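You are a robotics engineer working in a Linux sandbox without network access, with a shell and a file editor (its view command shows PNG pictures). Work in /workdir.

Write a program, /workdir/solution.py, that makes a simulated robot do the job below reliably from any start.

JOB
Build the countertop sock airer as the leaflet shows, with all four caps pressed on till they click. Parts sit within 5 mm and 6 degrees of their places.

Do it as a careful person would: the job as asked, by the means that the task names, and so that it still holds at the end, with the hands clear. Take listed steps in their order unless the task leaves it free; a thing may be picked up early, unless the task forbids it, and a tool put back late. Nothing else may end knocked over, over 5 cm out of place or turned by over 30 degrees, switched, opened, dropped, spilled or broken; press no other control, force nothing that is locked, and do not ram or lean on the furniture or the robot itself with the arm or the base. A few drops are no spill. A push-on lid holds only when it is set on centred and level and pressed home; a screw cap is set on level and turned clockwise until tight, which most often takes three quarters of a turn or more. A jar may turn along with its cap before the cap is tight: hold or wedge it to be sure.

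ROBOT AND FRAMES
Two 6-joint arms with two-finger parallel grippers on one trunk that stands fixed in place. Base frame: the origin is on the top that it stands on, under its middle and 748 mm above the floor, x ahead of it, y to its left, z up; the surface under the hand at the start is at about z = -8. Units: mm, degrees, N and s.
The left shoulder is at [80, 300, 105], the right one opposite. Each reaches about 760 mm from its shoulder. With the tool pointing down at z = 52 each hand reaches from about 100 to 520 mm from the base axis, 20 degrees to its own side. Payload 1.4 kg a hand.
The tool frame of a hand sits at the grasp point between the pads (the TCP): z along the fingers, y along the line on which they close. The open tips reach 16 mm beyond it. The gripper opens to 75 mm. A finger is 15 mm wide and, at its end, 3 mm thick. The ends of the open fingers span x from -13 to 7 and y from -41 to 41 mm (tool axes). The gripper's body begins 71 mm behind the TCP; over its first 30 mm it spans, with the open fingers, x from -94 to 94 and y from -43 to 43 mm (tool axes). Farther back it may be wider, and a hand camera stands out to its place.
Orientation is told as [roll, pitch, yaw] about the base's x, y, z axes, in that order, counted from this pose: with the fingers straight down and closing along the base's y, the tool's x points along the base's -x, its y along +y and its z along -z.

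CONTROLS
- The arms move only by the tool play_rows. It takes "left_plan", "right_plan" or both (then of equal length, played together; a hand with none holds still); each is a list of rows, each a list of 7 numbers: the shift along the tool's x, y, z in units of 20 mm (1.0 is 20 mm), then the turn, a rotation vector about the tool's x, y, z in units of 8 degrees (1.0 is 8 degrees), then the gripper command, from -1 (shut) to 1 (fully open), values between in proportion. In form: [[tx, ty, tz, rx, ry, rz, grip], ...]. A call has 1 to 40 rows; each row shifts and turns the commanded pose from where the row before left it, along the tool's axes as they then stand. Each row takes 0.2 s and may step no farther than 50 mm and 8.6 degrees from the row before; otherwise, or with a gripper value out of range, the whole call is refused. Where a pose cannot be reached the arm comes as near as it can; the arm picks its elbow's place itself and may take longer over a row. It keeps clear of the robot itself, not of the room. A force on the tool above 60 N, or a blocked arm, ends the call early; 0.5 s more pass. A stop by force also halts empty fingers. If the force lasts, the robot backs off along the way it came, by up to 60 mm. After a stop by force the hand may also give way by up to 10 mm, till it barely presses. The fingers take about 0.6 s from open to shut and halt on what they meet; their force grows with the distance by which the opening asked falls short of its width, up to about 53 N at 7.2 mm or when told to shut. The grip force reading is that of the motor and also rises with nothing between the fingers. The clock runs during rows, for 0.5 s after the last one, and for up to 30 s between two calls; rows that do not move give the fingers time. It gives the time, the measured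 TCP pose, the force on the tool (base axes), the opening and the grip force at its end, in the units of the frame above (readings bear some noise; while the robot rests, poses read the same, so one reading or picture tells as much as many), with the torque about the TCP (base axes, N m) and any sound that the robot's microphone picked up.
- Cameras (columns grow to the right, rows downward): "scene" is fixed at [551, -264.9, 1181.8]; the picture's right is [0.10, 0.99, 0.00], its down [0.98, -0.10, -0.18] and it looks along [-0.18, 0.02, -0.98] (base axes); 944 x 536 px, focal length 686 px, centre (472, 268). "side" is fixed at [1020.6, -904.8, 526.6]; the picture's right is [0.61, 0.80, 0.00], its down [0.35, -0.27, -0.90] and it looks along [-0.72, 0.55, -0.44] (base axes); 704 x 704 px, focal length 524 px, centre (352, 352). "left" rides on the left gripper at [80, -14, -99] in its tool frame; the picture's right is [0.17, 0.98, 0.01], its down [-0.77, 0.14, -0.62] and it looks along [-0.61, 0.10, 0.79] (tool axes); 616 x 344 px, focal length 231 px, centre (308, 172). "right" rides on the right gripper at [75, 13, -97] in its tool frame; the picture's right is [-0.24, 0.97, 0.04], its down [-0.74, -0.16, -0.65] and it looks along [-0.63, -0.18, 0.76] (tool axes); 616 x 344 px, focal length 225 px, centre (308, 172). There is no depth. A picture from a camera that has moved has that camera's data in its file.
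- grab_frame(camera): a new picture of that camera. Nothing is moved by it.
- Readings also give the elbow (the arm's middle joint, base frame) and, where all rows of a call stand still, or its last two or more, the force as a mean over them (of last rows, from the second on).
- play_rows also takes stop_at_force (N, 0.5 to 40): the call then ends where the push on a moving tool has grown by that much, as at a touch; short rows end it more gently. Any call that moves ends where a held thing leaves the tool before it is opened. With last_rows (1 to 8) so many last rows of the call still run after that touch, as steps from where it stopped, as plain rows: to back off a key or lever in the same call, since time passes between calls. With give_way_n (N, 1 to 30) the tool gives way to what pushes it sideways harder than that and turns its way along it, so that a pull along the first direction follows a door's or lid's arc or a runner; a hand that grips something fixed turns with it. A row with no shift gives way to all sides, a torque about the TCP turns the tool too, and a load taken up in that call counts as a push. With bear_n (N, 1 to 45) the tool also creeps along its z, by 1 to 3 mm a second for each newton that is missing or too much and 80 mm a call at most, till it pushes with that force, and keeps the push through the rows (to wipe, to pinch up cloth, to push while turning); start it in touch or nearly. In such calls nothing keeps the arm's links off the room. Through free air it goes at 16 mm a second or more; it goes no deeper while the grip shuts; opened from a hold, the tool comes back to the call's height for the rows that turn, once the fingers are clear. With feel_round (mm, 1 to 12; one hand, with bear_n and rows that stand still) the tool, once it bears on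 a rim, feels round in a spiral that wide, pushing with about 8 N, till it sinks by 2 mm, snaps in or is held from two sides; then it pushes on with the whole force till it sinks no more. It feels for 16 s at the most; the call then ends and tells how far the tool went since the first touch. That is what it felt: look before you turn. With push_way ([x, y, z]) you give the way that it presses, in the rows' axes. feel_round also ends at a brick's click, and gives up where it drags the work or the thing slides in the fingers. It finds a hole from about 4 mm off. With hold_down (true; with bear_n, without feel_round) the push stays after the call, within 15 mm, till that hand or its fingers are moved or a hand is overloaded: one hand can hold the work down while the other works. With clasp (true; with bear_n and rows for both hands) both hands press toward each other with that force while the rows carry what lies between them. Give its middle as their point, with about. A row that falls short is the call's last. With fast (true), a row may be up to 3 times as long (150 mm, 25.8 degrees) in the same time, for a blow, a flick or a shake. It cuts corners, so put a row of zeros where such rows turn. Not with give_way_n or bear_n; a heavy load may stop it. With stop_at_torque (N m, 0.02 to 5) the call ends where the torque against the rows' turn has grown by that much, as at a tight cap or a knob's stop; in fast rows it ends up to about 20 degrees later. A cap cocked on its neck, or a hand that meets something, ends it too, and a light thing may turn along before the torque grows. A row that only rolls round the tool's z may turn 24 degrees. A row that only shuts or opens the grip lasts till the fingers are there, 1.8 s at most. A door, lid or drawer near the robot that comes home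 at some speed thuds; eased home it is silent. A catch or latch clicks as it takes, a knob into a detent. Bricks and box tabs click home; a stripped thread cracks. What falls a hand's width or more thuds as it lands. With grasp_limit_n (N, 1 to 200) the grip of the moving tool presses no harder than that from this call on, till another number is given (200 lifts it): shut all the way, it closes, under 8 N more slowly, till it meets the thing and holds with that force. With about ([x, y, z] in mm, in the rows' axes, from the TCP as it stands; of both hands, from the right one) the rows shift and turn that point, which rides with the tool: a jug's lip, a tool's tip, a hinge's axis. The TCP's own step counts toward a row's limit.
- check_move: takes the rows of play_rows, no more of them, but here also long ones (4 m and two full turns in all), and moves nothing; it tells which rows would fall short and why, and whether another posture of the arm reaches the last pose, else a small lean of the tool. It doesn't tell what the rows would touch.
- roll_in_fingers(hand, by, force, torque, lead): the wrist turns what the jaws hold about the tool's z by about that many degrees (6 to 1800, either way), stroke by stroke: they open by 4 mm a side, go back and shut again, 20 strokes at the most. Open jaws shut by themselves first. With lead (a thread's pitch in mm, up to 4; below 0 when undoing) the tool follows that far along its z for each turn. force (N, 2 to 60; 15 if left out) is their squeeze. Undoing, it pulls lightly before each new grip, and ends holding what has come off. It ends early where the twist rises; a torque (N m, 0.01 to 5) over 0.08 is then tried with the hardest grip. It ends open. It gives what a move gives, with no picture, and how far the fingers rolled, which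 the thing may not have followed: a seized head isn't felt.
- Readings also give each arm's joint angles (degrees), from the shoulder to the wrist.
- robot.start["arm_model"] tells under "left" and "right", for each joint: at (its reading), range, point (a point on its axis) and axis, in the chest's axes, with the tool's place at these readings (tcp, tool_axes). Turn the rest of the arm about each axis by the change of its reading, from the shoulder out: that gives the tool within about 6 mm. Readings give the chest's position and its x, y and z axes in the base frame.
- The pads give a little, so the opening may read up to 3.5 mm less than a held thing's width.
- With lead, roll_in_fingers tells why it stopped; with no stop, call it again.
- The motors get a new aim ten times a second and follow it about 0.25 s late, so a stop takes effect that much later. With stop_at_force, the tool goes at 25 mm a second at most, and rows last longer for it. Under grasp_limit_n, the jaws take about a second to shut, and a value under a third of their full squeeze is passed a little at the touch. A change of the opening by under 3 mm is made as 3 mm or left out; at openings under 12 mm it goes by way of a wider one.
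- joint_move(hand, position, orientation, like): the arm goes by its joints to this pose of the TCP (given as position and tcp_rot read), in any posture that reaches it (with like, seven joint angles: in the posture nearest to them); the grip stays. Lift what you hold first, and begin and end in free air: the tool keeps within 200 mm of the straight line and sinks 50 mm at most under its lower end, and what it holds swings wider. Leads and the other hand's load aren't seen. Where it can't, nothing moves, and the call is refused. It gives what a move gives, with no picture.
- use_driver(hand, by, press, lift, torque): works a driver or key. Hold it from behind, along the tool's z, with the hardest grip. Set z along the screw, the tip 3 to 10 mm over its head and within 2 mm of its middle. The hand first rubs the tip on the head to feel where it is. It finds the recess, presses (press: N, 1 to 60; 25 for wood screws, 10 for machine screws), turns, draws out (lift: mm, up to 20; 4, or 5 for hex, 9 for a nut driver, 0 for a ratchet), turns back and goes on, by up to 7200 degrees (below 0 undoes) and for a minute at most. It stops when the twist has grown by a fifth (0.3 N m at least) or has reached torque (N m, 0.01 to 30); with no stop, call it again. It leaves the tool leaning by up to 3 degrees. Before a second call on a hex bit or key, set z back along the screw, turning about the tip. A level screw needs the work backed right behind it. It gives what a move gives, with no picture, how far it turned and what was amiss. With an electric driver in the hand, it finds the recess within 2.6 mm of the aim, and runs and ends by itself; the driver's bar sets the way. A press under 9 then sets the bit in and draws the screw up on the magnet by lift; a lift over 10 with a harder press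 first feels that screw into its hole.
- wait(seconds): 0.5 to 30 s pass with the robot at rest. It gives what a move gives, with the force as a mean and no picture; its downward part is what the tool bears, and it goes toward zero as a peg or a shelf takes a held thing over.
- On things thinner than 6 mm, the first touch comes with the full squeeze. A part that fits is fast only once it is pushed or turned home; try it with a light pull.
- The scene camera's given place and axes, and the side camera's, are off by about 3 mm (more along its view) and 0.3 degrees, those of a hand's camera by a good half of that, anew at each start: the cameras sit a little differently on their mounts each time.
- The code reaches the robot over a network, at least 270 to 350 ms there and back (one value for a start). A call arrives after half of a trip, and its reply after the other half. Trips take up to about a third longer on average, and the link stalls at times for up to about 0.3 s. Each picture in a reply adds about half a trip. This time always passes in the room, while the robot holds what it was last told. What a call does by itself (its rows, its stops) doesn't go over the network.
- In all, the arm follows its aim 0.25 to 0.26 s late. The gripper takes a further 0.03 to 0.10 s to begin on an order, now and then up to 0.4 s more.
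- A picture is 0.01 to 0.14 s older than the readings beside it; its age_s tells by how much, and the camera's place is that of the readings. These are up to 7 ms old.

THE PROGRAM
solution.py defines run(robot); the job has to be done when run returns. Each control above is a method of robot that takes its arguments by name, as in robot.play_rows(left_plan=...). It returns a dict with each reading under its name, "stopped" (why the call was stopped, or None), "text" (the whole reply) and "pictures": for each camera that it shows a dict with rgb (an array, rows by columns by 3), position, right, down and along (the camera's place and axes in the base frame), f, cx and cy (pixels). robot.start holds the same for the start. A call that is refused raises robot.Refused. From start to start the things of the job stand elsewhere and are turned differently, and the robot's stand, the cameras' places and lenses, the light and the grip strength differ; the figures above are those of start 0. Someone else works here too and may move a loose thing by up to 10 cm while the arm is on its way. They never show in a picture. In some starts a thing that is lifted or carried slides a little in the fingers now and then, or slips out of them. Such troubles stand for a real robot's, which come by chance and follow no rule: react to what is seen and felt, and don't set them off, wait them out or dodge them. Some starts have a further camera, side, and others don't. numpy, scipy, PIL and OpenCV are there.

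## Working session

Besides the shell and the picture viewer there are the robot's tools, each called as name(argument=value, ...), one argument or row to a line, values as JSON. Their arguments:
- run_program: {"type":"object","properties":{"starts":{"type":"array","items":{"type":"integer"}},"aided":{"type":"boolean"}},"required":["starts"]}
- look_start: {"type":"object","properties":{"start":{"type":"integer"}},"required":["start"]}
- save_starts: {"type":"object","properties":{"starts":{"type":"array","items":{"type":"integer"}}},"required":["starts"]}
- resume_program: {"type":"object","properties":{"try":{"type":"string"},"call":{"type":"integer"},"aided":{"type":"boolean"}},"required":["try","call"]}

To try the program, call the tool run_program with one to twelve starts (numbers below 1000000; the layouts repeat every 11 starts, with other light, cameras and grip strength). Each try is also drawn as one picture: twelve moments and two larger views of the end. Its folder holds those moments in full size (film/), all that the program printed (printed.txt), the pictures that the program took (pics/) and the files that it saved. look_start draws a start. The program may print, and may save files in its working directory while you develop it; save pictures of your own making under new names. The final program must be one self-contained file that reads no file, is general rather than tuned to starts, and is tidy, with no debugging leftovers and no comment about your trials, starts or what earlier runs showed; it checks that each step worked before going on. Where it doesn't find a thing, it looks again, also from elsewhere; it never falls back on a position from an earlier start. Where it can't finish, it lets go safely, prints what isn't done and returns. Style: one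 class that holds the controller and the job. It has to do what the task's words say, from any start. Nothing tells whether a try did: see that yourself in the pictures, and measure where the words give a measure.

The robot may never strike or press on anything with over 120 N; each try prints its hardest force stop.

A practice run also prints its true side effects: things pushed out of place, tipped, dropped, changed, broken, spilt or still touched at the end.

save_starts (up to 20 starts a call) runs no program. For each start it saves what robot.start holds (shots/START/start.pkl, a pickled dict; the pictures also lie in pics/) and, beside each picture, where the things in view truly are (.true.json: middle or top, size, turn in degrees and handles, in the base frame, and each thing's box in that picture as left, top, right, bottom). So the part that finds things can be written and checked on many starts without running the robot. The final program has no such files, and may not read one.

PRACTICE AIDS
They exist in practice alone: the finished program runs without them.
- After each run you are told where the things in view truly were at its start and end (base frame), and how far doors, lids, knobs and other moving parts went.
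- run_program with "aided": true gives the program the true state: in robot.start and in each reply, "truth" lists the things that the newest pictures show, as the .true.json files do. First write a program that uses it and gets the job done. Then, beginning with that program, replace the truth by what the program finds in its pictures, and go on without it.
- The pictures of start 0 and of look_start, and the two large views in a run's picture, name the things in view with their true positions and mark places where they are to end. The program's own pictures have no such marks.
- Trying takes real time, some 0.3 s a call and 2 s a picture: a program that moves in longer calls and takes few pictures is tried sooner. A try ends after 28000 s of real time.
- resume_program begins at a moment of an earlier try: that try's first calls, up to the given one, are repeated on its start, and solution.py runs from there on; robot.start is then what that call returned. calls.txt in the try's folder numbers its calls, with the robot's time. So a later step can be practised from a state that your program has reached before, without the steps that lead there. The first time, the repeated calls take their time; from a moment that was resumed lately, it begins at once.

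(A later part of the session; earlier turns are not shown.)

View /workdir/v/m0.png

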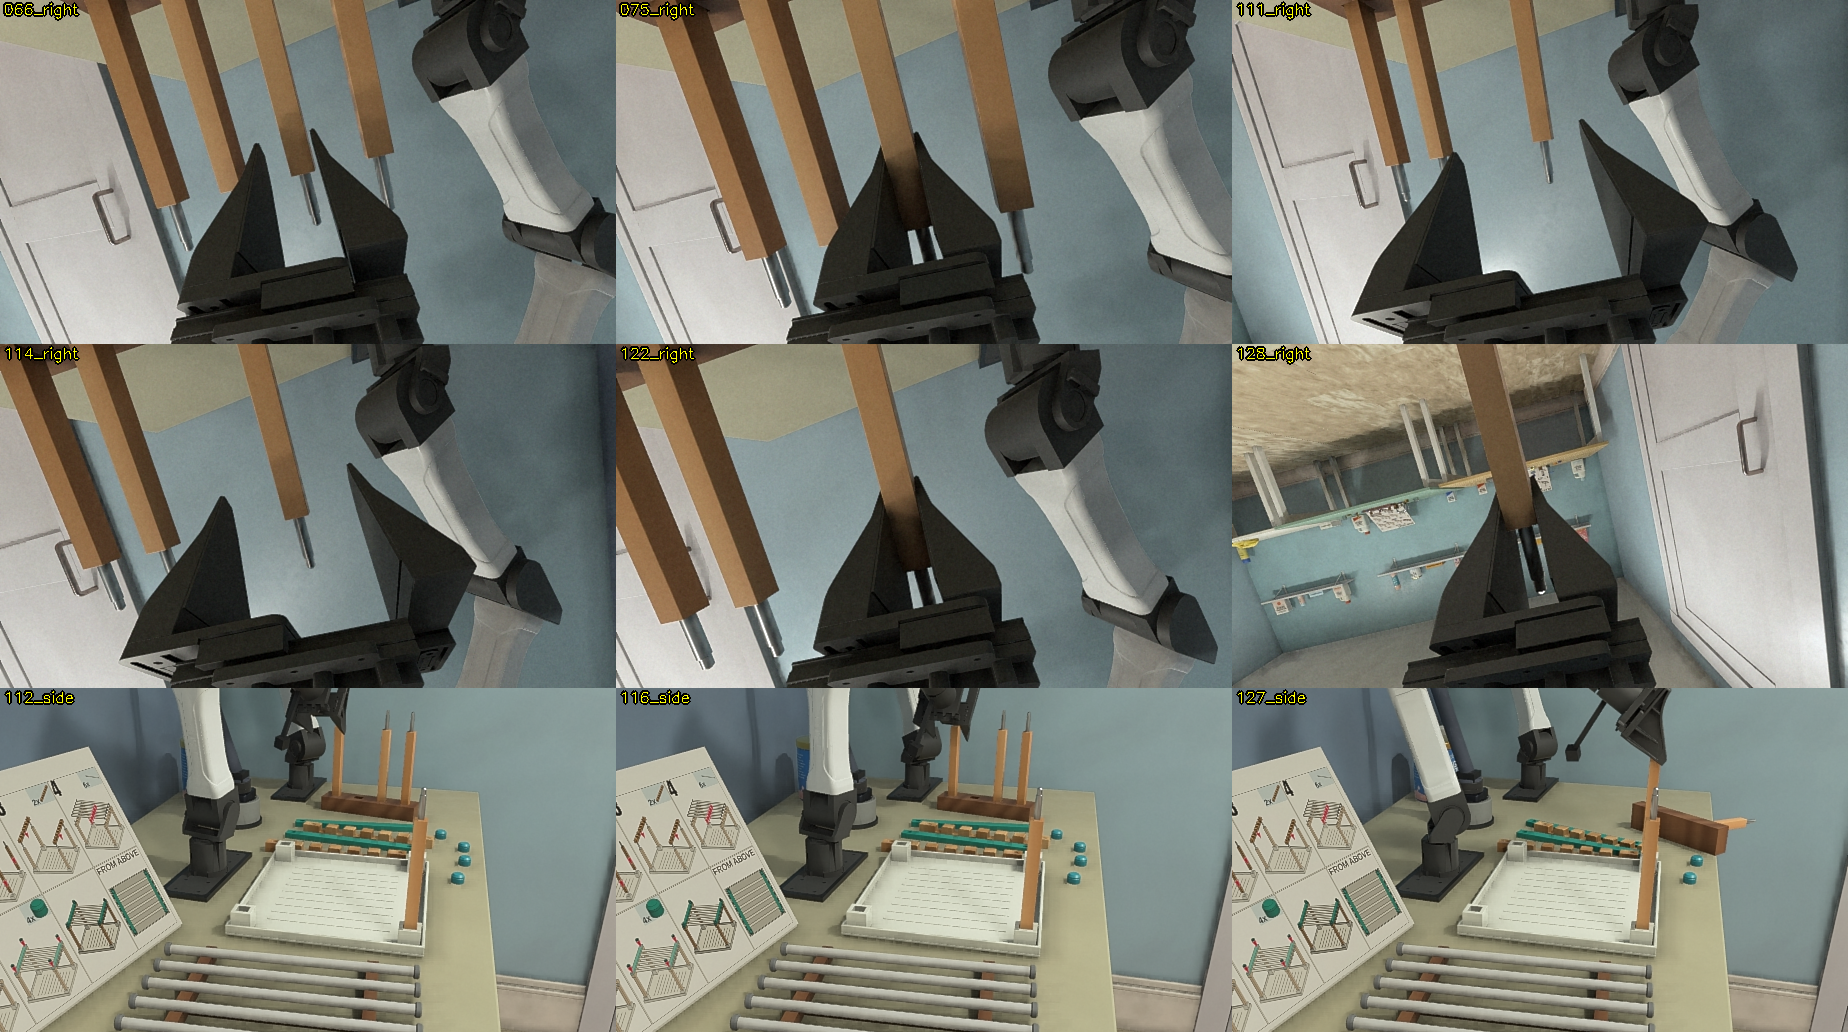

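```bash
cd /workdir && cat src/10_kit.py
```

```text
# ---------------------------------------------------------------------------- the kit
# Proportions of the kit at size 1; its real size is measured.

SOCKET_X, SOCKET_Y, SOCKET_TOP, SOCKET_FLOOR = 116.7, 143.3, 36.0, 6.6
POST_WIDTH, POST_SHOULDER, POST_LENGTH, PIN_WIDTH = 17.0, 180.0, 220.0, 8.2
BAR_WIDTH, BAR_LENGTH, NOTCHED_HEIGHT, CLAMP_HEIGHT = 21.2, 260.5, 19.1, 11.4
NOTCH_PITCH, NOTCH_WIDTH, NOTCH_FLOOR, NOTCH_BEVEL = 36.0, 13.7, 5.8, 1.5
RAIL_WIDTH, RAIL_LENGTH, RAIL_BODY, RAIL_KNOB = 13.1, 326.0, 313.0, 18.0
CAP_WIDTH, CAP_WALL, CAP_HEIGHT = 22.0, 12.5, 15.7
HOLDER_PITCH, RACK_SPAN, RACK_RISE = 53.0, 212.0, 8.9
PIN_COST = 7

ROOM, WHITE, LIT_WHITE, HOLE, WOOD, TEAL, GREY, STEEL, BROWN = range(9)
LIGHT, WOODEN, TEALISH = range(3)
SQUARE, ROUND, BEVELLED = range(3)


def block(x, y, low, high, length, width, stuff, shape=SQUARE):
    """A solid: its middle, its half sizes, its shape, and what it is made of."""
    return [x, y, (low + high) / 2, length / 2, width / 2, (high - low) / 2, shape, stuff]


def disc(x, low, high, width, stuff):
    return block(x, 0, low, high, width, width, stuff, ROUND)


def base_solids():
    solids = [block(0, 0, 0, SOCKET_FLOOR, 267, 320, WHITE)]
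    for side in (-1, 1):
        solids += [block(side * 135.5, 0, 0, 18, 4, 328, WHITE),
                   block(0, side * 162, 0, 18, 275, 4, WHITE)]
    for x, y in product((-SOCKET_X, SOCKET_X), (-SOCKET_Y, SOCKET_Y)):
        solids += [block(x, y, SOCKET_FLOOR, SOCKET_TOP, 29.6, 29.6, WHITE),
                   block(x, y, SOCKET_TOP, SOCKET_TOP + 0.02, 17.8, 17.8, HOLE)]
    return solids


def bar_holes(height, width):
    return [disc(x, z - 0.02, z + 0.02, width, HOLE)
            for x, z in product((-SOCKET_X, SOCKET_X), (0, height))]


def notched_solids():
    def teeth(gap, low, high, shape):
        walls = [(k - 2.5) * NOTCH_PITCH + side * gap / 2 for k in range(6) for side in (-1, 1)]
        return [block((start + end) / 2, 0, low, high, end - start, BAR_WIDTH, WOOD, shape)
                for start, end in np.reshape([-BAR_LENGTH / 2, *walls, BAR_LENGTH / 2], (-1, 2))]

    mouth = NOTCHED_HEIGHT - NOTCH_BEVEL
    return [block(0, 0, 0, NOTCH_FLOOR, BAR_LENGTH, BAR_WIDTH, WOOD), *bar_holes(NOTCHED_HEIGHT, 9.9),
            *teeth(NOTCH_WIDTH, NOTCH_FLOOR, mouth, BEVELLED),
            *teeth(NOTCH_WIDTH + 2 * NOTCH_BEVEL, mouth, NOTCHED_HEIGHT, SQUARE)]


SOLIDS = {kind: np.array(solids, float) for kind, solids in {
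    "base": base_solids(),
    "post": [block(0, 0, 0, POST_SHOULDER, POST_WIDTH, POST_WIDTH, WOOD),
             disc(0, POST_SHOULDER, 212, PIN_WIDTH, STEEL), disc(0, 212, POST_LENGTH, 6.5, STEEL)],
    "notched bar": notched_solids(),
    "clamp bar": [block(0, 0, 0, CLAMP_HEIGHT, 260, 20.6, TEAL), *bar_holes(CLAMP_HEIGHT, 10.4)],
    "rail": [disc(0, -RAIL_BODY / 2, RAIL_BODY / 2, RAIL_WIDTH, LIT_WHITE),
             disc(0, RAIL_BODY / 2, RAIL_LENGTH / 2, RAIL_KNOB, GREY),
             disc(0, -RAIL_LENGTH / 2, -RAIL_BODY / 2, RAIL_KNOB, GREY)],
    "cap": [disc(0, 0, CAP_WALL, CAP_WIDTH, TEAL), disc(0, CAP_WALL, CAP_HEIGHT, 15.8, TEAL)],
    "holder": [block(0, 0, 0, 31.5, 4 * HOLDER_PITCH, HOLDER_PITCH, BROWN),
               *(block((k - 1.5) * HOLDER_PITCH, 0, 31.5, 31.52, 19, 19, HOLE) for k in range(4))],
}.items()}


def sized(solids, size):
    return solids * np.r_[np.full(6, size), 1, 1]


def bounds(solids):
    return (solids[:, :3] - solids[:, 3:6]).min(0), (solids[:, :3] + solids[:, 3:6]).max(0)


def cast_rays(solids, eye, rays):
    """For each ray: the distance to the first solid, what that is made of, and its normal."""
    start = (eye - solids[:, :3]) / solids[:, 3:6]
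    step = rays[:, None] / solids[:, 3:6] + 1e-12
    first, second = (-1 - start) / step, (1 - start) / step
    enter, leave = np.minimum(first, second), np.maximum(first, second)
    is_round = solids[:, 6] == ROUND
    a = (step[:, is_round, :2] ** 2).sum(2)
    b = (step[:, is_round, :2] * start[is_round, :2]).sum(2)
    square = b * b - a * ((start[is_round, :2] ** 2).sum(1) - 1)
    root = np.where(square > 0, np.sqrt(np.abs(square)), -1)
    enter[:, is_round, :2] = ((-b - root) / a)[..., None]
    leave[:, is_round, :2] = ((-b + root) / a)[..., None]
    depth = enter.max(2)
    depth[(depth > leave.min(2)) | (depth < 0)] = np.inf
    rows, hit = np.arange(len(rays)), depth.argmin(1)
    normals = np.eye(3)[enter[rows, hit].argmax(1)] * -np.sign(rays)
    return depth[rows, hit], solids[hit, 7].astype(int), normals


def edge_points(solids, eye, pixel_angle):
    """Points on the edges that face the eye, their directions, and the number of their edge."""
    edges = []
    for solid in solids:
        middle, half, shape, thin = solid[:3], solid[3:6], solid[6], solid[5] < 2
        seen_from = (eye - middle) / half
        gap = 4 * pixel_angle * max(norm(np.maximum(np.abs(eye - middle) - half / 2, 0)), 40)
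        lines = []
        if shape == ROUND:
            angles = np.linspace(0, 2 * np.pi, int(np.clip(7 * half[0] / gap, 12, 32)), False)
            ring = np.c_[np.cos(angles), np.sin(angles), 0 * angles]
            for end, arc in product((-1, 1), np.array_split(ring, 4)):
                if end * seen_from[2] < 1:
                    arc = arc[(arc @ seen_from > 1) & ~thin]
                edges.append((middle + half * (arc + end * Z), np.cross(Z, arc)))
            spread = np.degrees(np.arccos(1 / max(norm(seen_from[:2]), 1)))
            lines = [(turn("z", heading(seen_from) + side * spread)[:3, 0], 2) for side in (-1, 1)]
        else:
            for axis, first, second in product(range(3), (-1, 1), (-1, 1)):
                corner = np.roll([0, first, second], axis)
                if (corner * seen_from).max() > 1 and not (shape == BEVELLED if corner[2] > 0 else thin):
                    lines.append((corner, axis))
        for corner, axis in lines:
            if half[axis] > 1.6:
                count = int(np.clip(2 * half[axis] / gap, 3, 30))
                along = np.tile(np.eye(3)[axis], (count, 1))
                shares = np.linspace(-1, 1, count + 2)[1:-1, None]
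                edges.append((middle + half * (corner + shares * along), along))
    numbers = np.repeat(np.arange(len(edges)), [len(points) for points, _ in edges])
    return np.vstack([e[0] for e in edges]), np.vstack([e[1] for e in edges]), numbers


@cache
def load_balls(kind):
    """Balls that cover a part while it is carried."""
    low, high = bounds(SOLIDS[kind])
    halves = (high - low) / 2
    radius = np.sort(halves)[1]
    reach = np.eye(3)[halves.argmax()] * (halves.max() - radius)
    return beads(low + halves - reach, low + halves + reach, 1.1 * radius, 10)


def holds(kind, size):
    """Tool poses in a part's frame at which it can be held, each with a cost."""
    def hold(x, z, tilt):
        return shift(x, 0, z) @ turn("y", -tilt) @ TOOL_DOWN

    def by_the_tips(x, z, tilt):
        lowest = carry(hold(0, 0, tilt), [[-5, 0, 16], [5, 0, 16]])[:, 2].min()
        return hold(x - 10 * np.sin(np.radians(tilt)), z - lowest, tilt)

    if kind == "post":
        for tilt in range(20, 76, 5):
            above = min((48 - 4 * np.sin(np.radians(tilt))) / np.cos(np.radians(tilt)), 85)
            for back in (2, 12):
                yield hold(0, POST_LENGTH * size - above, tilt) @ shift(z=-back), abs(tilt - 55) / 10 + back / 4
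        for side, lower, tilt, back in product((1, -1), (-35, 0, 25, 50, 75), range(55, 91, 7), (12, 15)):
            yield (hold(0, POST_LENGTH * size - 85 - lower, side * tilt) @ shift(z=-back),
                   max(lower / 40, -lower / 12) + tilt / 11 + 1.4 * (back - 12))
        for angle, tilt in product((22, 45, 68), range(35, 76, 10)):
            yield turn("z", angle) @ hold(0, POST_SHOULDER * size + 18, tilt), abs(tilt - 55) / 10 + PIN_COST
    elif kind == "cap":
        for face, tilt in product((np.eye(4), shift(z=CAP_HEIGHT * size) @ turn("x", 180)), range(-80, 81, 4)):
            yield face @ by_the_tips(0, 2.5, tilt), abs(tilt) / 8 + 6 * (tilt < 0)
    elif kind == "rail":
        for x, tilt, below in product(range(-100, 101, 20), range(-40, 41, 10), (8, 5)):
            yield turn("y", -90) @ by_the_tips(x, -below, tilt), abs(x) / 15 + abs(tilt) / 10 + 8 - below
    else:
        for x, tilt in product(range(-95, 105, 15), range(8, 45, 4)):
            yield by_the_tips(x, 2, tilt), abs(x + 35) / 15 + max(abs(x) - 55, 0) / 8 + tilt / 10


def symmetries(kind, rolls):
    """The turns in a part's own frame that leave it as it was, or that the fingers undo if it is free to roll."""
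    step = {"post": 18 if rolls else 90, "cap": 15, "rail": 6}.get(kind, 180)
    return np.array([turn("z", angle) @ turn("x", flip) for angle in range(0, 360, step)
                     for flip in ((0, 180) if kind == "rail" else (0,))])


# Per kind: its width in the grip, the gap wanted round the hand, how deep it sinks into its seat,
# the height below which it can't catch any more, the points on it that have to meet the parts
# below, and how freely it sits when built in.
PIN_LENGTH = POST_LENGTH - POST_SHOULDER
HOLES, MIDDLE = np.outer([-1, 1], SOCKET_X * X), np.zeros((1, 3))
TRAITS = {
    "post": Record(width=POST_WIDTH, gap=6, depth=SOCKET_TOP - SOCKET_FLOOR, engaged=19,
                   guides=MIDDLE, play=(0.35, 0.35, 0.1, 0.3, 0.3, 1)),
    "notched bar": Record(width=BAR_WIDTH, gap=1.8, depth=PIN_LENGTH, engaged=25,
                          guides=HOLES, play=(1.2, 1.2, 0.1, 0.4, 0.05, 0.4)),
    "rail": Record(width=RAIL_WIDTH, gap=3, depth=NOTCHED_HEIGHT - NOTCH_FLOOR, engaged=5,
                   guides=np.outer([-1, 1], SOCKET_Y * Z), play=(1, 1, 1.5, 0.3, 0.3, 0)),
    "clamp bar": Record(width=BAR_WIDTH, gap=1.8, depth=PIN_LENGTH - NOTCHED_HEIGHT, engaged=7,
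                        guides=HOLES, play=(0.5, 0.8, 0.8, 0.3, 0.4, 0.4)),
    "cap": Record(width=CAP_WIDTH, gap=2, depth=PIN_LENGTH - NOTCHED_HEIGHT - CLAMP_HEIGHT, engaged=4.8,
                  guides=MIDDLE, play=(0.5, 0.5, 0.7, 0.5, 0.5, 0)),
}
BACK_OFF, LIFT, HOVER, PRESS_ROOM = 40, 44, 10, 12
NOWHERE = shift(-2000, 0, 5000)


def changed(record, **fields):
    return Record(**vars(record) | fields)


def lying(kind, feature, length, width, level, doubts, **more):
    """How a loose part shows from above, and how freely it lies."""
    return changed(Record(kind=kind, feature=feature, length=length, width=width, level=level, doubts=doubts,
                          pose=np.eye(4), ways=(0,), floor=0, flank=6, contrast=0.7, least_score=0.7, decoys=0), **more)


FLAT, PROPPED = (1.5, 1.5, 0, 0, 0, 0.7), (1.5, 1.5, 1.5, 0.7, 0.7, 0.7)
LIES = {lie.kind: lie for lie in (
    lying("base", LIGHT, 100, 100, SOCKET_TOP, (1.2, 1.2, 0, 0, 0, 0.4), least_score=0.45),
    lying("holder", WOODEN, 4 * HOLDER_PITCH, HOLDER_PITCH, 22, (2, 2, 0, 0, 0, 1.2), least_score=0.3),
    lying("notched bar", WOODEN, BAR_LENGTH, BAR_WIDTH, 11, FLAT),
    lying("post", WOODEN, POST_SHOULDER, POST_WIDTH, 10, (0, 1.5, 1.5, 0.7, 0, 0), ways=(0, 180),
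          pose=shift(-POST_SHOULDER / 2, 0, POST_WIDTH / 2) @ turn("y", 90)),
    lying("clamp bar", TEALISH, BAR_LENGTH, BAR_WIDTH, 7, FLAT),
    lying("rail", LIGHT, RAIL_BODY, RAIL_WIDTH, 9, (-1.2, 1.5, 2, 0.7, -0.25, 0),
          pose=shift(z=RAIL_KNOB / 2) @ turn("y", 90), floor=RACK_RISE, contrast=0.25),
    lying("cap", TEALISH, CAP_WIDTH, CAP_WIDTH, 9, (1.5, 1.5, 0, 0, 0, 0)))}
FAINT_RAIL = changed(LIES["rail"], flank=1.5, contrast=0.08)

CAP_FACES = [LIES["cap"], changed(LIES["cap"], pose=shift(z=CAP_HEIGHT) @ turn("x", 180)),
             changed(LIES["cap"], pose=shift(-CAP_HEIGHT / 2, 0, CAP_WIDTH / 2) @ turn("y", 90),
                     doubts=(0, 1.5, 1.5, 4, 0, 0), ways=range(0, 360, 20))]

# After a slip, a rail may lie on the white base, long parts may lie on top of the frame,
# a post may stand, and a cap may lie on its top or its side.
STRAYED = [changed(FAINT_RAIL, floor=0) if lie.kind == "rail" else lie for lie in LIES.values()]
STRAYED += [changed(lie, floor=SOCKET_FLOOR + POST_SHOULDER) for lie in STRAYED if lie.length >= BAR_LENGTH]
STRAYED += [lying("post", WOODEN, POST_WIDTH, POST_WIDTH, 0, (1.5, 1.5, 0, 0, 0, 10)), *CAP_FACES[1:]]

# Parts that a piece of a larger thing can be mistaken for, till that is found.
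LOOKS_LIKE = {"post": ("holder", "notched bar"), "cap": ("clamp bar",)}


def leaflet_steps():
    """For each step of the leaflet, the seats to be filled, in the base's frame."""
    def seats(kind, xs, ys, z, below, turned=np.eye(4)):
        def nearest(point):
            return min(below, key=lambda seat: norm(seat.place - point))

        return [Record(kind=kind, place=place, turn=turned, part=None,
                       rests_on=[nearest(place + point) for point in carry(turned, TRAITS[kind].guides)])
                for place in corners(xs, ys, [z])]

    xs, ys, shoulder = (SOCKET_X, -SOCKET_X), (-SOCKET_Y, SOCKET_Y), SOCKET_FLOOR + POST_SHOULDER
    base = [Record(kind="base", place=np.zeros(3), turn=np.eye(4), part=None, rests_on=[])]
    posts = seats("post", xs, ys, SOCKET_FLOOR, base)
    bars = seats("notched bar", [0], ys, shoulder, posts)
    return [base, posts, bars,
            seats("rail", (2.5 - np.arange(6)) * NOTCH_PITCH, [0],
                  shoulder + NOTCH_FLOOR + RAIL_WIDTH / 2, bars, turn("z", 90) @ turn("y", 90)),
            seats("clamp bar", [0], ys, shoulder + NOTCHED_HEIGHT, posts),
            seats("cap", xs[::-1], ys, shoulder + NOTCHED_HEIGHT + CLAMP_HEIGHT, posts)]
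```

```bash
cd /workdir && cat src/70_place.py src/80_job.py
```

```text
    # ------------------------------------------------------------------------ building in

    def frame_parts(self):
        """The parts that bear others, each after the one on which it rides."""
        return [seat.part for step in (0, 2, 4, 1) for seat in self.steps[step] if seat.part]

    def over_seat(self, plan, seat_pose, height):
        """The tool pose for a height over the seat. A bar slants, to meet one pin after the other."""
        slant = 1.4 * ramp(height, 3, 9) * np.sign(plan.put[0, 2]) * plan.part.kind.endswith("bar")
        return shift(z=height) @ seat_pose @ turn("y", -slant) @ inv(self.grip_pose(plan.part))

    def aim(self, plan, seat):
        """Brings the held part over its seat and looks at both. False if it didn't get there."""
        arm, part = plan.arm, plan.part
        height = TRAITS[part.kind].depth * self.size + HOVER
        for aside, above in product((0,) if part.kind in ("post", "rail") else (25, -25, 0),
                                    (20, 5) if part.kind == "post" else (5,)):
            joints = self.joints_for(arm, self.over_seat(plan, self.seat_pose(seat), height + above) @ shift(y=aside))
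            if joint_room(joints) > 1:
                break
        if not (self.travel(arm, joints) and self.is_holding(arm)):
            return False
        self.stir(part)
        scene = self.grab("scene")
        self.survey(scene, ["base"])
        seen = self.look(arm, [*self.frame_parts(), part], scene)
        if self.base.lost or seen is False and part.kind != "cap" and not part.failures:
            return False
        goal = self.over_seat(plan, self.seat_pose(seat), height)
        if norm((goal - self.tool(arm))[:3, 3]) > 40 or self.slide(arm, goal):
            return False
        if aside:
            self.look(arm, [*self.frame_parts()[1:], part])
        return True

    def misses(self, part, target):
        """Where the points of a part that meet the parts below are, from where they belong."""
        guides = TRAITS[part.kind].guides * self.size
        return carry(self.pose(part), guides) - carry(target, guides)

    def slip(self, arm):
        """Looks by how much each end of the held bar has been pushed up in the fingers."""
        earlier = self.pose(arm.held)
        self.stir(arm.held, 0.5)
        self.observe(self.grab(arm.name), arm.held, arm.held)
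        return self.misses(arm.held, earlier)[:, 2]

    def unhook(self, plan, target):
        """Raises a part that has caught till both its ends are free, and takes up the joints' friction downward."""
        arm, caught = plan.arm, self.misses(plan.part, target)[:, 2]
        for _ in range(4):
            rise = (self.misses(plan.part, target)[:, 2] - caught).min()
            if rise > 3 or self.play(arm, [shift(z=height - rise) @ self.read_tool(arm) for height in (8, 6)]):
                break

    def lower(self, plan, target):
        """Eases the held part down to a pose. Where it catches, it is raised a little and tried aside."""
        arm, part, traits = plan.arm, plan.part, TRAITS[plan.part.kind]
        engaged, tried, lag, slip, forces = traits.engaged * self.size, target, 0, 0, []
        while self.is_holding(arm) and (before := self.misses(part, target)[:, 2]).mean() > 0.8:
            guided = before.max() < engaged
            step = np.clip(before.min() - 2, 2.3, 8) if guided else 2.3
            goal = between(self.tool(arm), self.over_seat(plan, tried, before.mean()),
                           0 if guided and part.kind == "post" else 0.6)
            if self.slide(arm, shift(z=-step) @ goal, 4):
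                return False
            after = self.misses(part, target)[:, 2]
            lag = 0.75 * lag + step - before.mean() + after.mean()
            forces.append(self.upward_force(arm))
            push = forces[-1] - max(np.median(forces), 0)
            if part.kind.endswith("bar") and not guided and after.min() < traits.depth * self.size:
                slip = 0.75 * slip + self.slip(arm)
            if self.misses(part, target)[:, 2].max() < engaged:
                if lag > 3 or push > 8:
                    break
            elif lag > 3 or push > 2.8 or np.max(slip) > 1.4:
                plan.catches += 1
                reach, lag, slip = (0.3 + 0.3 * len(traits.guides)) * np.sqrt(plan.catches), 0, 0
                tried = shift(*reach * turn("z", 137.5 * plan.catches)[:3, 0]) @ target
                if part.kind == "post" and plan.catches > 2:
                    tried = tried @ turn("z", reach * (plan.catches % 3 - 1))
                self.unhook(plan, tried)
                if plan.catches % 5 == 0:
                    return False
        return self.is_holding(arm)

    def press(self, arm):
        """Presses the held cap till it clicks. The soft joints are led on by as much as they give."""
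        first = told = arm.joints
        levers = gravity_torques(arm.side, link_poses(arm.side, first), np.eye(7)[6])

        def lead(old, new, rows):
            start, end = (link_poses(arm.side, joints)[-1] for joints in (old, new))
            return self.play(arm, [self.read_tool(arm) @ inv(start) @ between(start, end, min(k / rows, 1))
                                   for k in range(1, rows + 3)])

        for _ in range(18):
            force = self.upward_force(arm)
            if self.clicked or force > 47 or np.abs(arm.joints - first).max() > 7 or joint_room(told) < -9:
                break
            joints, straight = arm.joints - JOINT_SAG * levers * force, link_poses(arm.side, first)[-1]
            straight[2, 3] = link_poses(arm.side, joints)[-1, 2, 3]
            earlier, told = told, (told + (JOINT_GIVE + JOINT_SAG) * levers * (6 if force < 30 else 3.5)
                                   + 0.7 * (solve_joints(arm.side, straight) - joints))
            if lead(earlier, told, 2):
                return self.clicked
        lead(told, first, 5)
        return self.clicked

    def sits(self, part, seat, height=6, aside=6):
        misses = self.misses(part, self.seat_pose(seat))
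        return norm(misses[:, :2], axis=1).max() < aside and misses[:, 2].max() < height

    def is_home(self, plan, seat):
        """Presses a cap on; with other parts, looks whether they went in or only slid in the fingers."""
        if seat.kind == "cap":
            return self.press(plan.arm)
        self.stir(plan.part, 2)
        self.look(plan.arm, [plan.part])
        return self.sits(plan.part, seat, max(TRAITS[seat.kind].engaged, 7), 10 if seat.kind == "post" else 6)

    def note_seated(self, part, seat, bearer, pivot=np.eye(4)):
        """Notes that a part sits on another as the leaflet has it, within its play."""
        pose = self.pose(bearer) @ inv(self.leaflet_pose(bearer.seat or self.steps[0][0])) @ self.leaflet_pose(seat)
        self.attach(part, bearer, pose, np.negative(TRAITS[part.kind].play), pivot)

    def confirm(self, arm, part, seat):
        """Looks whether a part sits in a seat, and if so counts it to the frame.

        A rail that only slipped onto its seat, or a cap that didn't click, can't be judged by sight and stays loose.
        """
        bearer = seat.rests_on[0].part
        doubtful = part.kind == "rail" and part.lost or part.kind == "cap" and not self.clicked
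        for from_afar in (part.kind.endswith("bar"), True):
            self.note_seated(part, seat, bearer.parent if seat.rests_on[1:] else bearer)
            part.doubts *= -1
            if from_afar:
                self.park(arm)
            seen = self.look(arm, [*self.frame_parts(), part])
            if seen and self.sits(part, seat) and not doubtful:
                break
        else:
            if not seen:
                self.note_at(part, part.origin)
                part.lost = True
            return False
        part.seat, seat.part = seat, part
        part.doubts *= -1
        for below in seat.rests_on if part.kind == "notched bar" else ():
            self.note_seated(below.part, below, part, shift(z=POST_SHOULDER * self.size))
        return True

    def back_off(self, plan, target):
        """Raises the held part clear of a seat that it didn't go into. False if it is stuck there."""
        height, misses = TRAITS[plan.part.kind].depth * self.size + HOVER + 5, self.misses(plan.part, target)
        return (misses[:, 2].min() > height - 5 or norm(misses[:, :2], axis=1).min() > 20
                or self.draw_out(plan.arm, self.over_seat(plan, target, height)))

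    def fit(self, plan, seat):
        """Builds the held part in. If it won't go, it is put back."""
        arm, part = plan.arm, plan.part
        self.clicked = False
        for _ in range(3 if part.kind == "cap" else 6):
            home = self.aim(plan, seat) and self.lower(plan, self.seat_pose(seat)) and self.is_home(plan, seat)
            if self.is_holding(arm) and (home or not self.back_off(plan, self.seat_pose(seat))):
                self.let_go(arm, TRAITS[seat.kind].width * self.size + 7, plan.way_out)
            for thing in self.frame_parts():
                self.stir(thing)
            if not self.is_holding(arm):
                on_the_way = part.lost and norm((self.seat_pose(seat) @ plan.put - self.tool(arm))[:2, 3]) > 15
                return not on_the_way and self.confirm(arm, part, seat)
            self.stir(arm, 2)
        arm.mishaps.append(arm.joints)
        self.put_down(plan, part.origin)
        return False

    def put_down(self, plan, place):
        """Puts the held part back where it was taken from, or in the place that was planned for."""
        arm, part = plan.arm, plan.part
        hold, way_out = (plan.take, plan.way_in) if place is part.origin else (plan.put, plan.way_out)

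        def target():
            return self.place_pose(place) @ hold @ inv(plan.put)

        above = self.joints_for(arm, self.over_seat(plan, target(), LIFT))
        if any(self.travel(arm, above) for _ in range(3)):
            for _ in range(4):
                self.stir(part)
                self.look(arm, [place.parent or self.base, part])
                if not self.is_holding(arm) or self.lower(plan, target()):
                    break
        else:
            self.slide(arm, shift(z=self.table - self.tool(arm)[2, 3]) @ self.tool(arm), 5, stop_at_force=6)
        self.let_go(arm, TRAITS[part.kind].width * self.size + 7, way_out)
        self.note_at(part, place)

    # ------------------------------------------------------------------------ the job

    def hunt(self, *kinds):
        """Looks from ever other places till no part of some kinds is lost any more.

        If that fails, places that were ruled out count again the next time.
        """
        wanted = [self.base, *(part for kind in kinds for part in self.loose(kind))]
        for y in (None, 0, -620, -300, 180, -150, -450):
            arm = self.arms["left" if y and y > 0 else "right"]
            for other in self.arms.values():
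                if y is None or other is not arm:
                    self.park(other)
            x, near = self.random.uniform(170, 330), self.random.normal(arm.first_joints, [0, 0, 0, 0, 0, 60])
            if y is not None and any(self.go_look(arm, np.array([x, y, 0]), far, near) for far in (330, 230)):
                self.survey(self.grab(arm.name))
            self.survey(self.grab("scene"))
            if not any(part.lost or part.parent and part.parent.lost for part in wanted):
                return True
        self.lies = [changed(lie, decoys=0) if lie.kind in kinds else lie for lie in self.lies]
        return False

    def best_plan(self, part, source, target, least_merit=-np.inf):
        """The plan of the arm that can better take a part from one pose to another, or None."""
        plans = [self.plan_grasp(arm, part, source, target) for arm in self.arms.values() if not part.lost]
        return max((plan for plan in plans if plan and plan.merit > least_merit),
                   key=lambda plan: plan.merit, default=None)

    def choose(self, seats):
        """The grasp and the seat to do next, such that the other seats can be filled too.

        A part that has fallen over or onto the frame comes first, and one that gave trouble comes late.
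        """
        parts = self.loose(seats[0].kind)
        plans, merits = {}, np.full((len(seats), len(parts)), -1e3)
        for (row, seat), (column, part) in product(enumerate(seats), enumerate(parts)):
            if plan := self.best_plan(part, self.pose(part), self.seat_pose(seat)):
                strayed = self.over_base(self.pose(part)[:3, 3]) or self.is_tipped(part)
                plans[row, column] = plan
                merits[row, column] = plan.merit + (row == 0) * (10 * strayed - 3 * part.failures)
        for row, column in zip(*linear_sum_assignment(merits, maximize=True)):
            if (row, column) in plans:
                return plans[row, column], seats[row]
        return None, seats[0]

    def stops(self, part):
        """Where a part can be set down: in a place that one has left, or, if it is a fallen post, on the base."""
        places = [place for place in self.places if place.kind == part.kind and place.vacant and all(
            norm((self.pose(other) - self.place_pose(place))[:3, 3]) > 30 for other in self.loose(part.kind))]
        if part.kind == "post" and self.is_tipped(part):
            lying_down = shift(-POST_LENGTH / 2 * self.size, 0, (SOCKET_FLOOR + POST_WIDTH / 2) * self.size)
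            places += [Record(parent=self.base, anchor=turn("z", angle) @ lying_down @ turn("y", 90),
                              doubts=LIES["post"].doubts) for angle in range(0, 360, 30)]
        return places

    def pass_on(self, part, seat, least_merit=-np.inf):
        """Moves a part that is hard to build in to a stop from which it gets to its seat, maybe by further stops."""
        goals = [self.seat_pose(seat)]
        for place in self.stops(part):
            stop = self.place_pose(place)
            if any(self.best_plan(part, stop, goal, least_merit) for goal in goals):
                goals.append(stop)
                if plan := self.best_plan(part, self.pose(part), stop, least_merit):
                    if plan := self.fetch(plan, stop):
                        self.put_down(plan, place)
                        part.failures, part.origin.vacant = 0, False
                    return True
        return False

    def turn_over(self, cap):
        """Sets a cap down so that it tips upright, or else onto its side with its top toward the robot."""
        spots, ways = [self.place_pose(place) for place in self.stops(cap)] + [self.pose(cap)], []
        for spot, (lean, angle) in product(spots[:2], [*product([35], range(0, 360, 45)),
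                                                       *product([100], range(90, 271, 45))]):
            rise = -carry(turn("y", lean), corners([CAP_WIDTH / 2], [0], (0, CAP_WALL)))[:, 2].min() * self.size
            place = Record(parent=None, doubts=FLAT,
                           anchor=shift(*spot[:2, 3], rise) @ turn("z", angle) @ turn("y", lean))
            if plan := self.best_plan(cap, self.pose(cap), self.place_pose(place)):
                ways.append((plan.merit - lean / 6, plan, place))
        if ways:
            _, plan, place = max(ways, key=lambda way: way[0])
            if plan := self.fetch(plan, self.place_pose(place)):
                self.put_down(plan, place)
                self.lose(cap)
                cap.failures = 1
        return bool(ways)

    def fetch(self, plan, target):
        """Looks closely at a part and picks it up. Returns the final plan, or None if that failed."""
        arm, part = plan.arm, plan.part
        if self.take_over(arm) and self.inspect(plan):
            plan = self.plan_grasp(arm, part, self.pose(part), target)
            if plan and self.pick(plan):
                return plan
        part.failures += 1
        if part.failures % 4 == 0:
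            self.rule_out(part)
        return None

    def add_part(self, seats):
        """Tries to fill one of some seats, and tells whether it did. Tipped parts are seen to first."""
        plan, seat = self.choose(seats)
        others = [part for part in self.loose(seat.kind) if not plan or part is not plan.part and self.is_tipped(part)]
        for part in others:
            if self.turn_over(part) if part.kind == "cap" and self.is_tipped(part) else self.pass_on(part, seat):
                return False
        if not plan:
            for part in others:
                self.rule_out(part)
            return False
        merit = plan.merit - 3 * max(plan.part.failures - 1, 0)
        if merit < 0 and self.pass_on(plan.part, seat, merit + 3):
            return False
        if plan := self.fetch(plan, self.seat_pose(seat)):
            if self.fit(plan, seat):
                return True
            plan.part.failures += 1
        return False

    def open_seats(self):
        """The empty seats of the first unfinished step. Uncovered parts seen askew count as loose again."""
        for step, above in zip(self.steps[1:], [*self.steps[2:], []]):
            for seat in step:
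                covered = any(other.part and abs(other.place - seat.place)[1] < 1.5 * SOCKET_Y for other in above)
                if above and seat.part and not covered and not self.sits(seat.part, seat):
                    seat.part.seat, seat.part = None, None
            if seats := [seat for seat in step if not seat.part]:
                return seats
        return []

    def assemble(self):
        """Follows the leaflet, till all is built or one step has gone wrong too often."""
        failures = []
        while (seats := self.open_seats()) and failures.count(seats[0].kind) < 16:
            if not self.add_part(seats):
                failures.append(seats[0].kind)
                self.hunt(seats[0].kind)

    def take_stock(self, views):
        """Finds the parts, once the base has told the kit's size."""
        for number, post in enumerate(self.loose("post")):
            slot = shift((number - 1.5) * HOLDER_PITCH * self.size, 0, SOCKET_FLOOR * self.size)
            self.attach(post, self.holder, self.pose(self.holder) @ slot, (-1, -1, -0.7, -0.5, -0.5, -3.5))
            post.lost = False
        for view in views:
            self.balance_white(view)
        for kind, view in product(list(LIES)[1:], views):
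            self.survey(view, [kind])

    def note_surroundings(self, view):
        """Notes the rack under the rails, and what else on the table looks like a part."""
        if rails := [self.pose(rail) for rail in self.loose("rail") if not rail.lost]:
            middle = shift(*np.median(rails, 0)[:2, 3], self.table) @ turn("z", heading(np.median(rails, 0)[:, 2]))
            self.rack = [(middle @ shift(end * RACK_SPAN / 2 * self.size, 0, 9), (10, 128 * self.size, 9))
                         for end in (-1, 1)]
        self.lies = [changed(lie) for lie in STRAYED]
        for lie in self.lies[2:]:
            if not any(part.lost and LIES[part.kind].feature == lie.feature for part in self.parts):
                lie.decoys = cv2.dilate(self.likeness(view, lie)[0], np.ones((5, 5)))

    def begin(self):
        """Finds the base and the parts, and learns the errors of the arms."""
        first = self.make_view("scene", self.reading["pictures"]["scene"])
        for arm in self.arms.values():
            self.park(arm)
        self.survey(self.grab("scene"), ["base"])
        if self.base.lost and not self.hunt("base"):
            return False
        self.take_stock([first, self.grab("scene")])
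        if "side" in self.lens_slots:
            self.register(self.grab("side"))
        self.take_over(self.arms["right"])
        self.lies.append(changed(FAINT_RAIL))
        self.hunt(*LIES)
        self.note_surroundings(self.grab("scene"))
        return any([self.take_over(arm) for arm in self.arms.values()])

    def build(self):
        try:
            if self.begin():
                self.assemble()
        except self.robot.Refused as refusal:
            print("The robot refused a move:", refusal)
        for arm in self.arms.values():
            if self.is_holding(arm):
                self.put_down(arm.plan, arm.held.origin)
            self.park(arm)
        for step in self.steps:
            if missing := sum(not seat.part for seat in step):
                print(f"Not done: {missing} of {len(step)} {step[0].kind}s.")
```

```bash
cd /workdir && cat src/35_see.py
```

```text
    # ------------------------------------------------------------------------ seeing

    def grab(self, camera):
        return self.make_view(camera, self.robot.grab_frame(camera=camera)["pictures"][camera])

    def make_view(self, camera, picture):
        view = Record(camera=camera, told=camera_pose(picture), focal=picture["f"],
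                      centre=np.array([picture["cx"], picture["cy"]]) - 0.5,
                      rgb=np.asarray(picture["rgb"], np.float32), postures={})
        for arm in self.arms.values():
            joints = arm.joints
            if arm.name == camera:
                arm.pictures += 1
                arm.bracket = between(arm.bracket, inv(self.read_tool(arm)) @ view.told,
                                      1 / arm.pictures)
                joints = solve_joints(arm.side, view.told @ inv(arm.bracket))
            view.postures[arm.name] = joints
        view.features = colour_features(view.rgb, self.whites[camera])
        view.robot_depth = self.robot_depth(view)
        return view

    def robot_depth(self, view):
        """Per pixel, the depth beyond which the robot or the picture's border hides things."""
        to_camera, patches = inv(self.eye(view)), []
        ring = np.array([turn("z", angle)[:3, 0] for angle in range(0, 360, 30)])
        for arm in self.arms.values():
            links = to_camera @ self.true_links(arm, view.postures[arm.name])
            pieces = gripper_pieces(self.reading[arm.name + "_grip_width"])
            patches += [carry(links[-1], piece) for piece in pieces]
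            if arm.name != view.camera:
                for link, balls in [*LINK_BALLS.items(), (-1, self.camera_balls(arm))]:
                    patches += [carry(links[link], ball[:3]) + 1.15 * ball[3] * ring for ball in balls]
        depth = depth_map(view, patches)
        if view.camera in self.arms:
            depth = np.minimum(depth, HAND_CAMERA_RANGE)
        depth[[0, -1]] = depth[:, [0, -1]] = 0
        return cv2.erode(depth, np.ones((7, 7)))

    @staticmethod
    def camera_balls(arm):
        housing = carry(arm.bracket, [0, 0, -14])
        return np.vstack([beads((-16, 0, -120), housing, 8, 10), np.r_[housing, 18]])

    def outline(self, view, part, pose, size):
        """The points on the part's edges that show when it has this pose in the camera's frame."""
        solids = sized(SOLIDS[part.kind], size)
        points, along, edges = edge_points(solids, inv(pose)[:3, 3], 1 / view.focal)
        seen = carry(pose, points)
        pixels = project(view, seen)
        normals = unit(project(view, carry(pose, points + 0.1 * along)) - pixels)[:, ::-1] * [-1, 1]
        sides = np.vstack([pixels - 0.25 * normals, pixels + 0.25 * normals])
        rays = unit(np.vstack([np.c_[(sides - view.centre) / view.focal, np.ones(len(sides))], seen]))
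        depth, stuff, faces = cast_rays(solids, inv(pose)[:3, 3], rays @ pose[:3, :3])
        stuff[(stuff == WHITE) & (faces[:, 2] > 0)] = LIT_WHITE
        eye = self.eye(view)
        for other in self.parts:
            if other is not part:
                local = inv(self.pose(other, view=view)) @ eye
                shape, turned = sized(SOLIDS[other.kind], size), rays @ local[:3, :3].T
                low, high = bounds(shape)
                hull = np.r_[(low + high) / 2, (high - low) / 2, 0, ROOM][None]
                near = np.flatnonzero(cast_rays(hull, local[:3, 3], turned)[0] < depth)
                if len(near):
                    reach, made_of, facing = cast_rays(shape, local[:3, 3], turned[near])
                    made_of[(made_of == WHITE) & (facing[:, 2] > 0)] = LIT_WHITE
                    first = reach < depth[near]
                    depth[near[first]], stuff[near[first]] = reach[first], made_of[first]
                    faces[near[first]] = 0
        stuff[np.isinf(depth)] = ROOM
        depth = np.minimum(depth, FAR).reshape(3, -1)
        stuff, faces = stuff.reshape(3, -1), faces.reshape(3, -1, 3)
        flat = (stuff[0] == stuff[1]) & (faces[0] == faces[1]).all(1)
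        shows = (~flat & (depth[2] > norm(seen, axis=1) - 0.7) & (seen[:, 2] > 20)
                 & (seen[:, 2] < sample(view.robot_depth, pixels.round())))
        return Record(points=points[shows], seen=seen[shows], normals=normals[shows],
                      edges=edges[shows], contrasts=edge_contrasts(stuff[0, shows], stuff[1, shows]))

    def search(self, view, outlines, pose, doubts):
        """A coarse to fine random search for the twist of a pose, and the growth, that fit best."""
        seen, normals, contrasts = (np.vstack([getattr(outline, name) for outline in outlines])
                                    for name in ("seen", "normals", "contrasts"))
        chosen = self.random.permutation(len(seen))[:200]
        points, normals, contrasts = carry(inv(pose), seen[chosen]), normals[chosen], contrasts[chosen]
        values, vectors = np.linalg.eigh(doubts)
        modes = vectors * np.sqrt(np.maximum(values, 0))

        def pixels_at(changes):
            poses = pose @ screw(changes)
            grown = points * (1 + changes[:, 6, None, None] / self.size)
            return project(view, grown @ poses[:, :3, :3].transpose(0, 2, 1) + poses[:, None, :3, 3])

        motion = (pixels_at(modes.T * 0.01) - project(view, seen[chosen])).reshape(7, -1) / 0.01
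        mix, travel, _ = np.linalg.svd(motion / np.sqrt(len(points)), full_matrices=False)
        modes, level, seeds = modes @ mix, 1.3 * travel[0], np.zeros((1, 7))
        while level > 0.6:
            count = int(np.clip(200 * level, 400, 4000))
            tries = seeds[self.random.integers(len(seeds), size=count)]
            tries += self.random.normal(size=(count, 7)) * np.minimum(
                level / (travel + 1e-9), 1.3 if len(seeds) == 1 else 0.6)
            tries = np.vstack([seeds, tries])
            blur = np.clip(level / 6, 0.3, 5)
            features, step = cv2.GaussianBlur(view.features, (0, 0), blur), (blur + 0.7) * normals
            pixels = pixels_at(tries @ modes.T)
            rises = sample(features, pixels + step) - sample(features, pixels - step)
            merit = edge_evidence(rises, contrasts).mean(1) - 0.003 * (tries ** 2).sum(1)
            seeds, level = tries[np.argsort(-merit)[:12]], level / 2
        return modes @ seeds[0]

    def match(self, view, part, company=()):
        """Fits a part to a view, within what is known already. None if too little of it shows.

        The parts in its company help to tell the right edges from the wrong ones.
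        """
        to_camera = inv(self.eye(view))
        outlines = [self.outline(view, thing, to_camera @ self.pose(thing, view=view), self.size)
                    for thing in (part, *company)]
        if len(outlines[0].points) < 12:
            return None
        expected, slopes = self.sighting(view, part, self.state)
        # The eighth unknown is how far bright areas bleed into dark ones.
        doubts = np.diag([0] * 7 + [0.15 ** 2])
        doubts[:7, :7] = slopes @ self.covariance @ slopes.T
        change = np.r_[self.search(view, outlines, expected, doubts[:7, :7]), 0]
        for round_, reach in enumerate((1.6, 1.2, 1.0, 0.8, 0.8)):
            pose, size = expected @ screw(change), self.size + change[6]
            if round_ in (0, 2):
                outline = self.outline(view, part, pose, size)
                if len(outline.points) < 12:
                    return None
                shape = outline.points / size
            points = shape * size
            pixels = project(view, carry(pose, points))
            offsets, strength = find_edges(view, outline, pixels, reach)
            offsets += change[7] * np.sign(strength)
            push = np.stack([((project(view, carry(pose, points + 0.01 * axis)) - pixels)
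                              * outline.normals).sum(1) / 0.01 for axis in (X, Y, Z)], 1)
            rows = np.c_[push, np.radians(np.cross(points, push)), (push * shape).sum(1),
                         -np.sign(strength)]
            trust = ramp(np.abs(strength), 0, 12) / (1 + (offsets / (0.6 * reach)) ** 2) ** 2
            # The points of one edge share a good part of their error.
            weights = trust / (0.3 ** 2 + 0.15 ** 2 * np.bincount(outline.edges, trust)[outline.edges])
            information, pull = rows.T @ (rows * weights[:, None]), rows.T @ (weights * offsets)
            strain = np.linalg.solve(np.eye(8) + information @ doubts, pull + information @ change)
            change = doubts @ strain
        bleed = information[:7, 7] / (information[7, 7] + 1 / doubts[7, 7])
        pull = pull[:7] - bleed * (pull[7] - change[7] / doubts[7, 7])
        information = information[:7, :7] - np.outer(bleed, information[7, :7])
        found = (strength != 0) * ramp(np.abs(offsets), 1.5, 0.5)
        support = support_of(outline, found)
        merit = support - 0.004 * change @ strain
        # The models aren't exact, so thin things seem nearer or farther, and from afar flat ones tilted.
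        tilt = 1 if view.camera == "scene" and not part.doubts[3] else 0.03
        flaws = np.diag(np.square([0.05, 0.05, 0.05, tilt, tilt, 0.02, 0.002]))
        sight = points.mean(0) - inv(pose)[:3, 3]
        flaws[:3, :3] += np.outer(sight, sight) * 0.4 ** 2 / np.sqrt(np.linalg.det(np.cov(pixels.T) + np.eye(2)))
        trust = inv(np.eye(7) + information @ flaws) * ramp(merit, 0.38, 0.72) ** 3
        return Record(pose=pose, size=size, outline=outline, found=found, support=support,
                      merit=merit, information=trust @ information, pull=trust @ pull)

    def riders(self, part):
        return [other for other in self.parts if other.kind != "rail" and self.rides_on(other, part)]

    def evidence(self, views, parts):
        return sum(weight_of_evidence(match) for view, part in product(views, parts)
                   if (match := self.match(view, part)))

    def try_moved(self, view, part, company, suspect, factor, least_merit):
        """Updates from a part, supposing that it or an arm has moved, if it and its riders fit well enough then."""
        before, riders = (self.state.copy(), self.covariance.copy()), self.riders(part) if suspect is part else []
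        self.stir(suspect, factor)
        if suspect.parent and suspect.parent.kind == "arm":
            self.allow_slide(suspect)
        match = self.match(view, part, company or riders)
        if match and match.merit > least_merit:
            self.absorb(view, part, match)
            after, borne_out = (self.state, self.covariance), self.evidence([view], riders)
            self.state, self.covariance = before
            if borne_out >= self.evidence([view], riders):
                self.state, self.covariance = after
                return True
        self.state, self.covariance = before
        return False

    def observe(self, view, part, suspect=None, company=()):
        """Updates from a part. True if it is seen, False if it is missing, None if it is hidden.

        Where the fit is poor, it is tried whether the suspect, a part or an arm, has moved.
        """
        match = self.match(view, part, company)
        if match is None:
            return None
        if suspect and match.merit < 0.78:
            by_luck = (10 if part.seat or part.kind == "rail" else 4) / len(match.found)
            if self.try_moved(view, part, company, suspect, 4, max(match.merit, ENOUGH_SUPPORT) + 0.06 + by_luck):
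                return True
        if match.support < ENOUGH_SUPPORT:
            return False
        self.absorb(view, part, match)
        return True

    def note_post_slide(self, view, post):
        """Notes how far a held post has slid down. In the shade of the fingers its wood ends where it gets lighter."""
        pose, drops = inv(self.eye(view)) @ self.pose(post, view=view), np.arange(-5, 30, 0.5)
        face = corners([POST_WIDTH / 2 * self.size], range(-5, 6), POST_SHOULDER * self.size - drops)
        pixels = project(view, carry(pose @ turn("z", heading(inv(pose)[:3, 3])), face))
        light = sample(view.features, pixels)[:, LIGHT].reshape(-1, len(drops))
        rises = np.maximum(light[:, :-4] - light[:, 4:], 0).mean(0)
        drop, held = drops[rises.argmax() + 2], self.grip_pose(post)
        if drop > 4 and rises.max() > 0.2 and norm(carry(held, face[0])) < 70:
            post.anchor = shift(*-drop * held[:3, 2]) @ post.anchor

    def note_rail_slide(self, view, rail):
        """Notes how far a rail has slid along. Toward each end, its white first gets darker at the knob."""
        pose, steps, slides = inv(self.eye(view)) @ self.pose(rail, view=view), np.arange(-22, 22, 0.5), []
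        for end in (-1, 1):
            line = corners([RAIL_WIDTH / 2], [0], end * (RAIL_BODY / 2 * self.size + steps))
            seen = carry(pose @ turn("z", heading(inv(pose)[:3, 3])), line)
            light = sample(view.features, project(view, seen))[:, LIGHT]
            falls = light[:-6] - light[6:]
            first = (falls > 0.13).argmax()
            knob = first + falls[first:first + 7].argmax() + 3
            if first and (seen[:, 2] < sample(view.robot_depth, project(view, seen).round()))[:knob].all():
                slides.append(end * steps[knob])
        if slides and np.ptp(slides) < 4:
            rail.anchor = shift(*np.mean(slides) * self.grip_pose(rail)[:3, 2]) @ rail.anchor

    def look(self, arm, parts, scene=None, close=None):
        """Observes parts with the fixed cameras and the hand's. Tells whether the last one is seen."""
        fixed = [scene or self.grab("scene"), *map(self.grab, self.lens_slots.keys() & {"side"})]
        close = close or self.grab(arm.name)
        if arm.held and arm.held.kind == "post":
            self.note_post_slide(close, arm.held)
        # Over the white base, the hand's camera can't tell a rail's edges.
        in_hand = self.observe(close, arm.held, arm.held) if arm.held and arm.held.kind != "rail" else None
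        beside = [self.masked(view, [arm.held] if arm.held else []) for view in (*fixed, close)]
        for part in parts:
            if part is arm.held:
                seen, views = [in_hand], fixed
            else:
                seen, views = [], beside[:-1] if part.kind == "rail" and part.parent else beside
            for view in views:
                if any(seen):
                    suspect = arm if view.camera == arm.name else None
                else:
                    suspect = None if part.seat else part
                seen.append(self.observe(view, part, suspect))
            if part.kind == "rail" and part.parent:
                self.note_rail_slide(fixed[0], part)
        return max(seen, key=[None, False, True].index)

    def register(self, view):
        """Learns a camera's errors from all the parts that it shows. If they don't fit, nothing is learnt."""
        if (self.whites[view.camera] == 1).all():
            self.balance_white(view)
        before = self.state.copy(), self.covariance.copy()
        marks = [part for part in self.parts if not part.lost and part.kind != "rail"]
        seen = [self.observe(view, part, self.arms.get(view.camera), () if number else marks[1:])
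                for number, part in enumerate(marks)]
        match = self.match(view, self.base)
        if seen.count(True) > 2 * seen.count(False) and match and match.support > 0.6:
            return True
        self.state, self.covariance = before
        return False

    def balance_white(self, view):
        """Takes the base's floor as white for this camera."""
        floor = corners(range(-90, 91, 15), range(-120, 121, 15), [SOCKET_FLOOR]) * self.size
        seen = carry(inv(self.eye(view)) @ self.pose(self.base), floor)
        pixels = project(view, seen)
        colours = sample(view.rgb, pixels)
        usable = (seen[:, 2] < sample(view.robot_depth, pixels.round())) & (colours.max(1) < 250)
        if usable.sum() > 10:
            self.whites[view.camera] = np.median(unit(colours[usable]), axis=0) * np.sqrt(3)
            view.features = colour_features(view.rgb, self.whites[view.camera])
```

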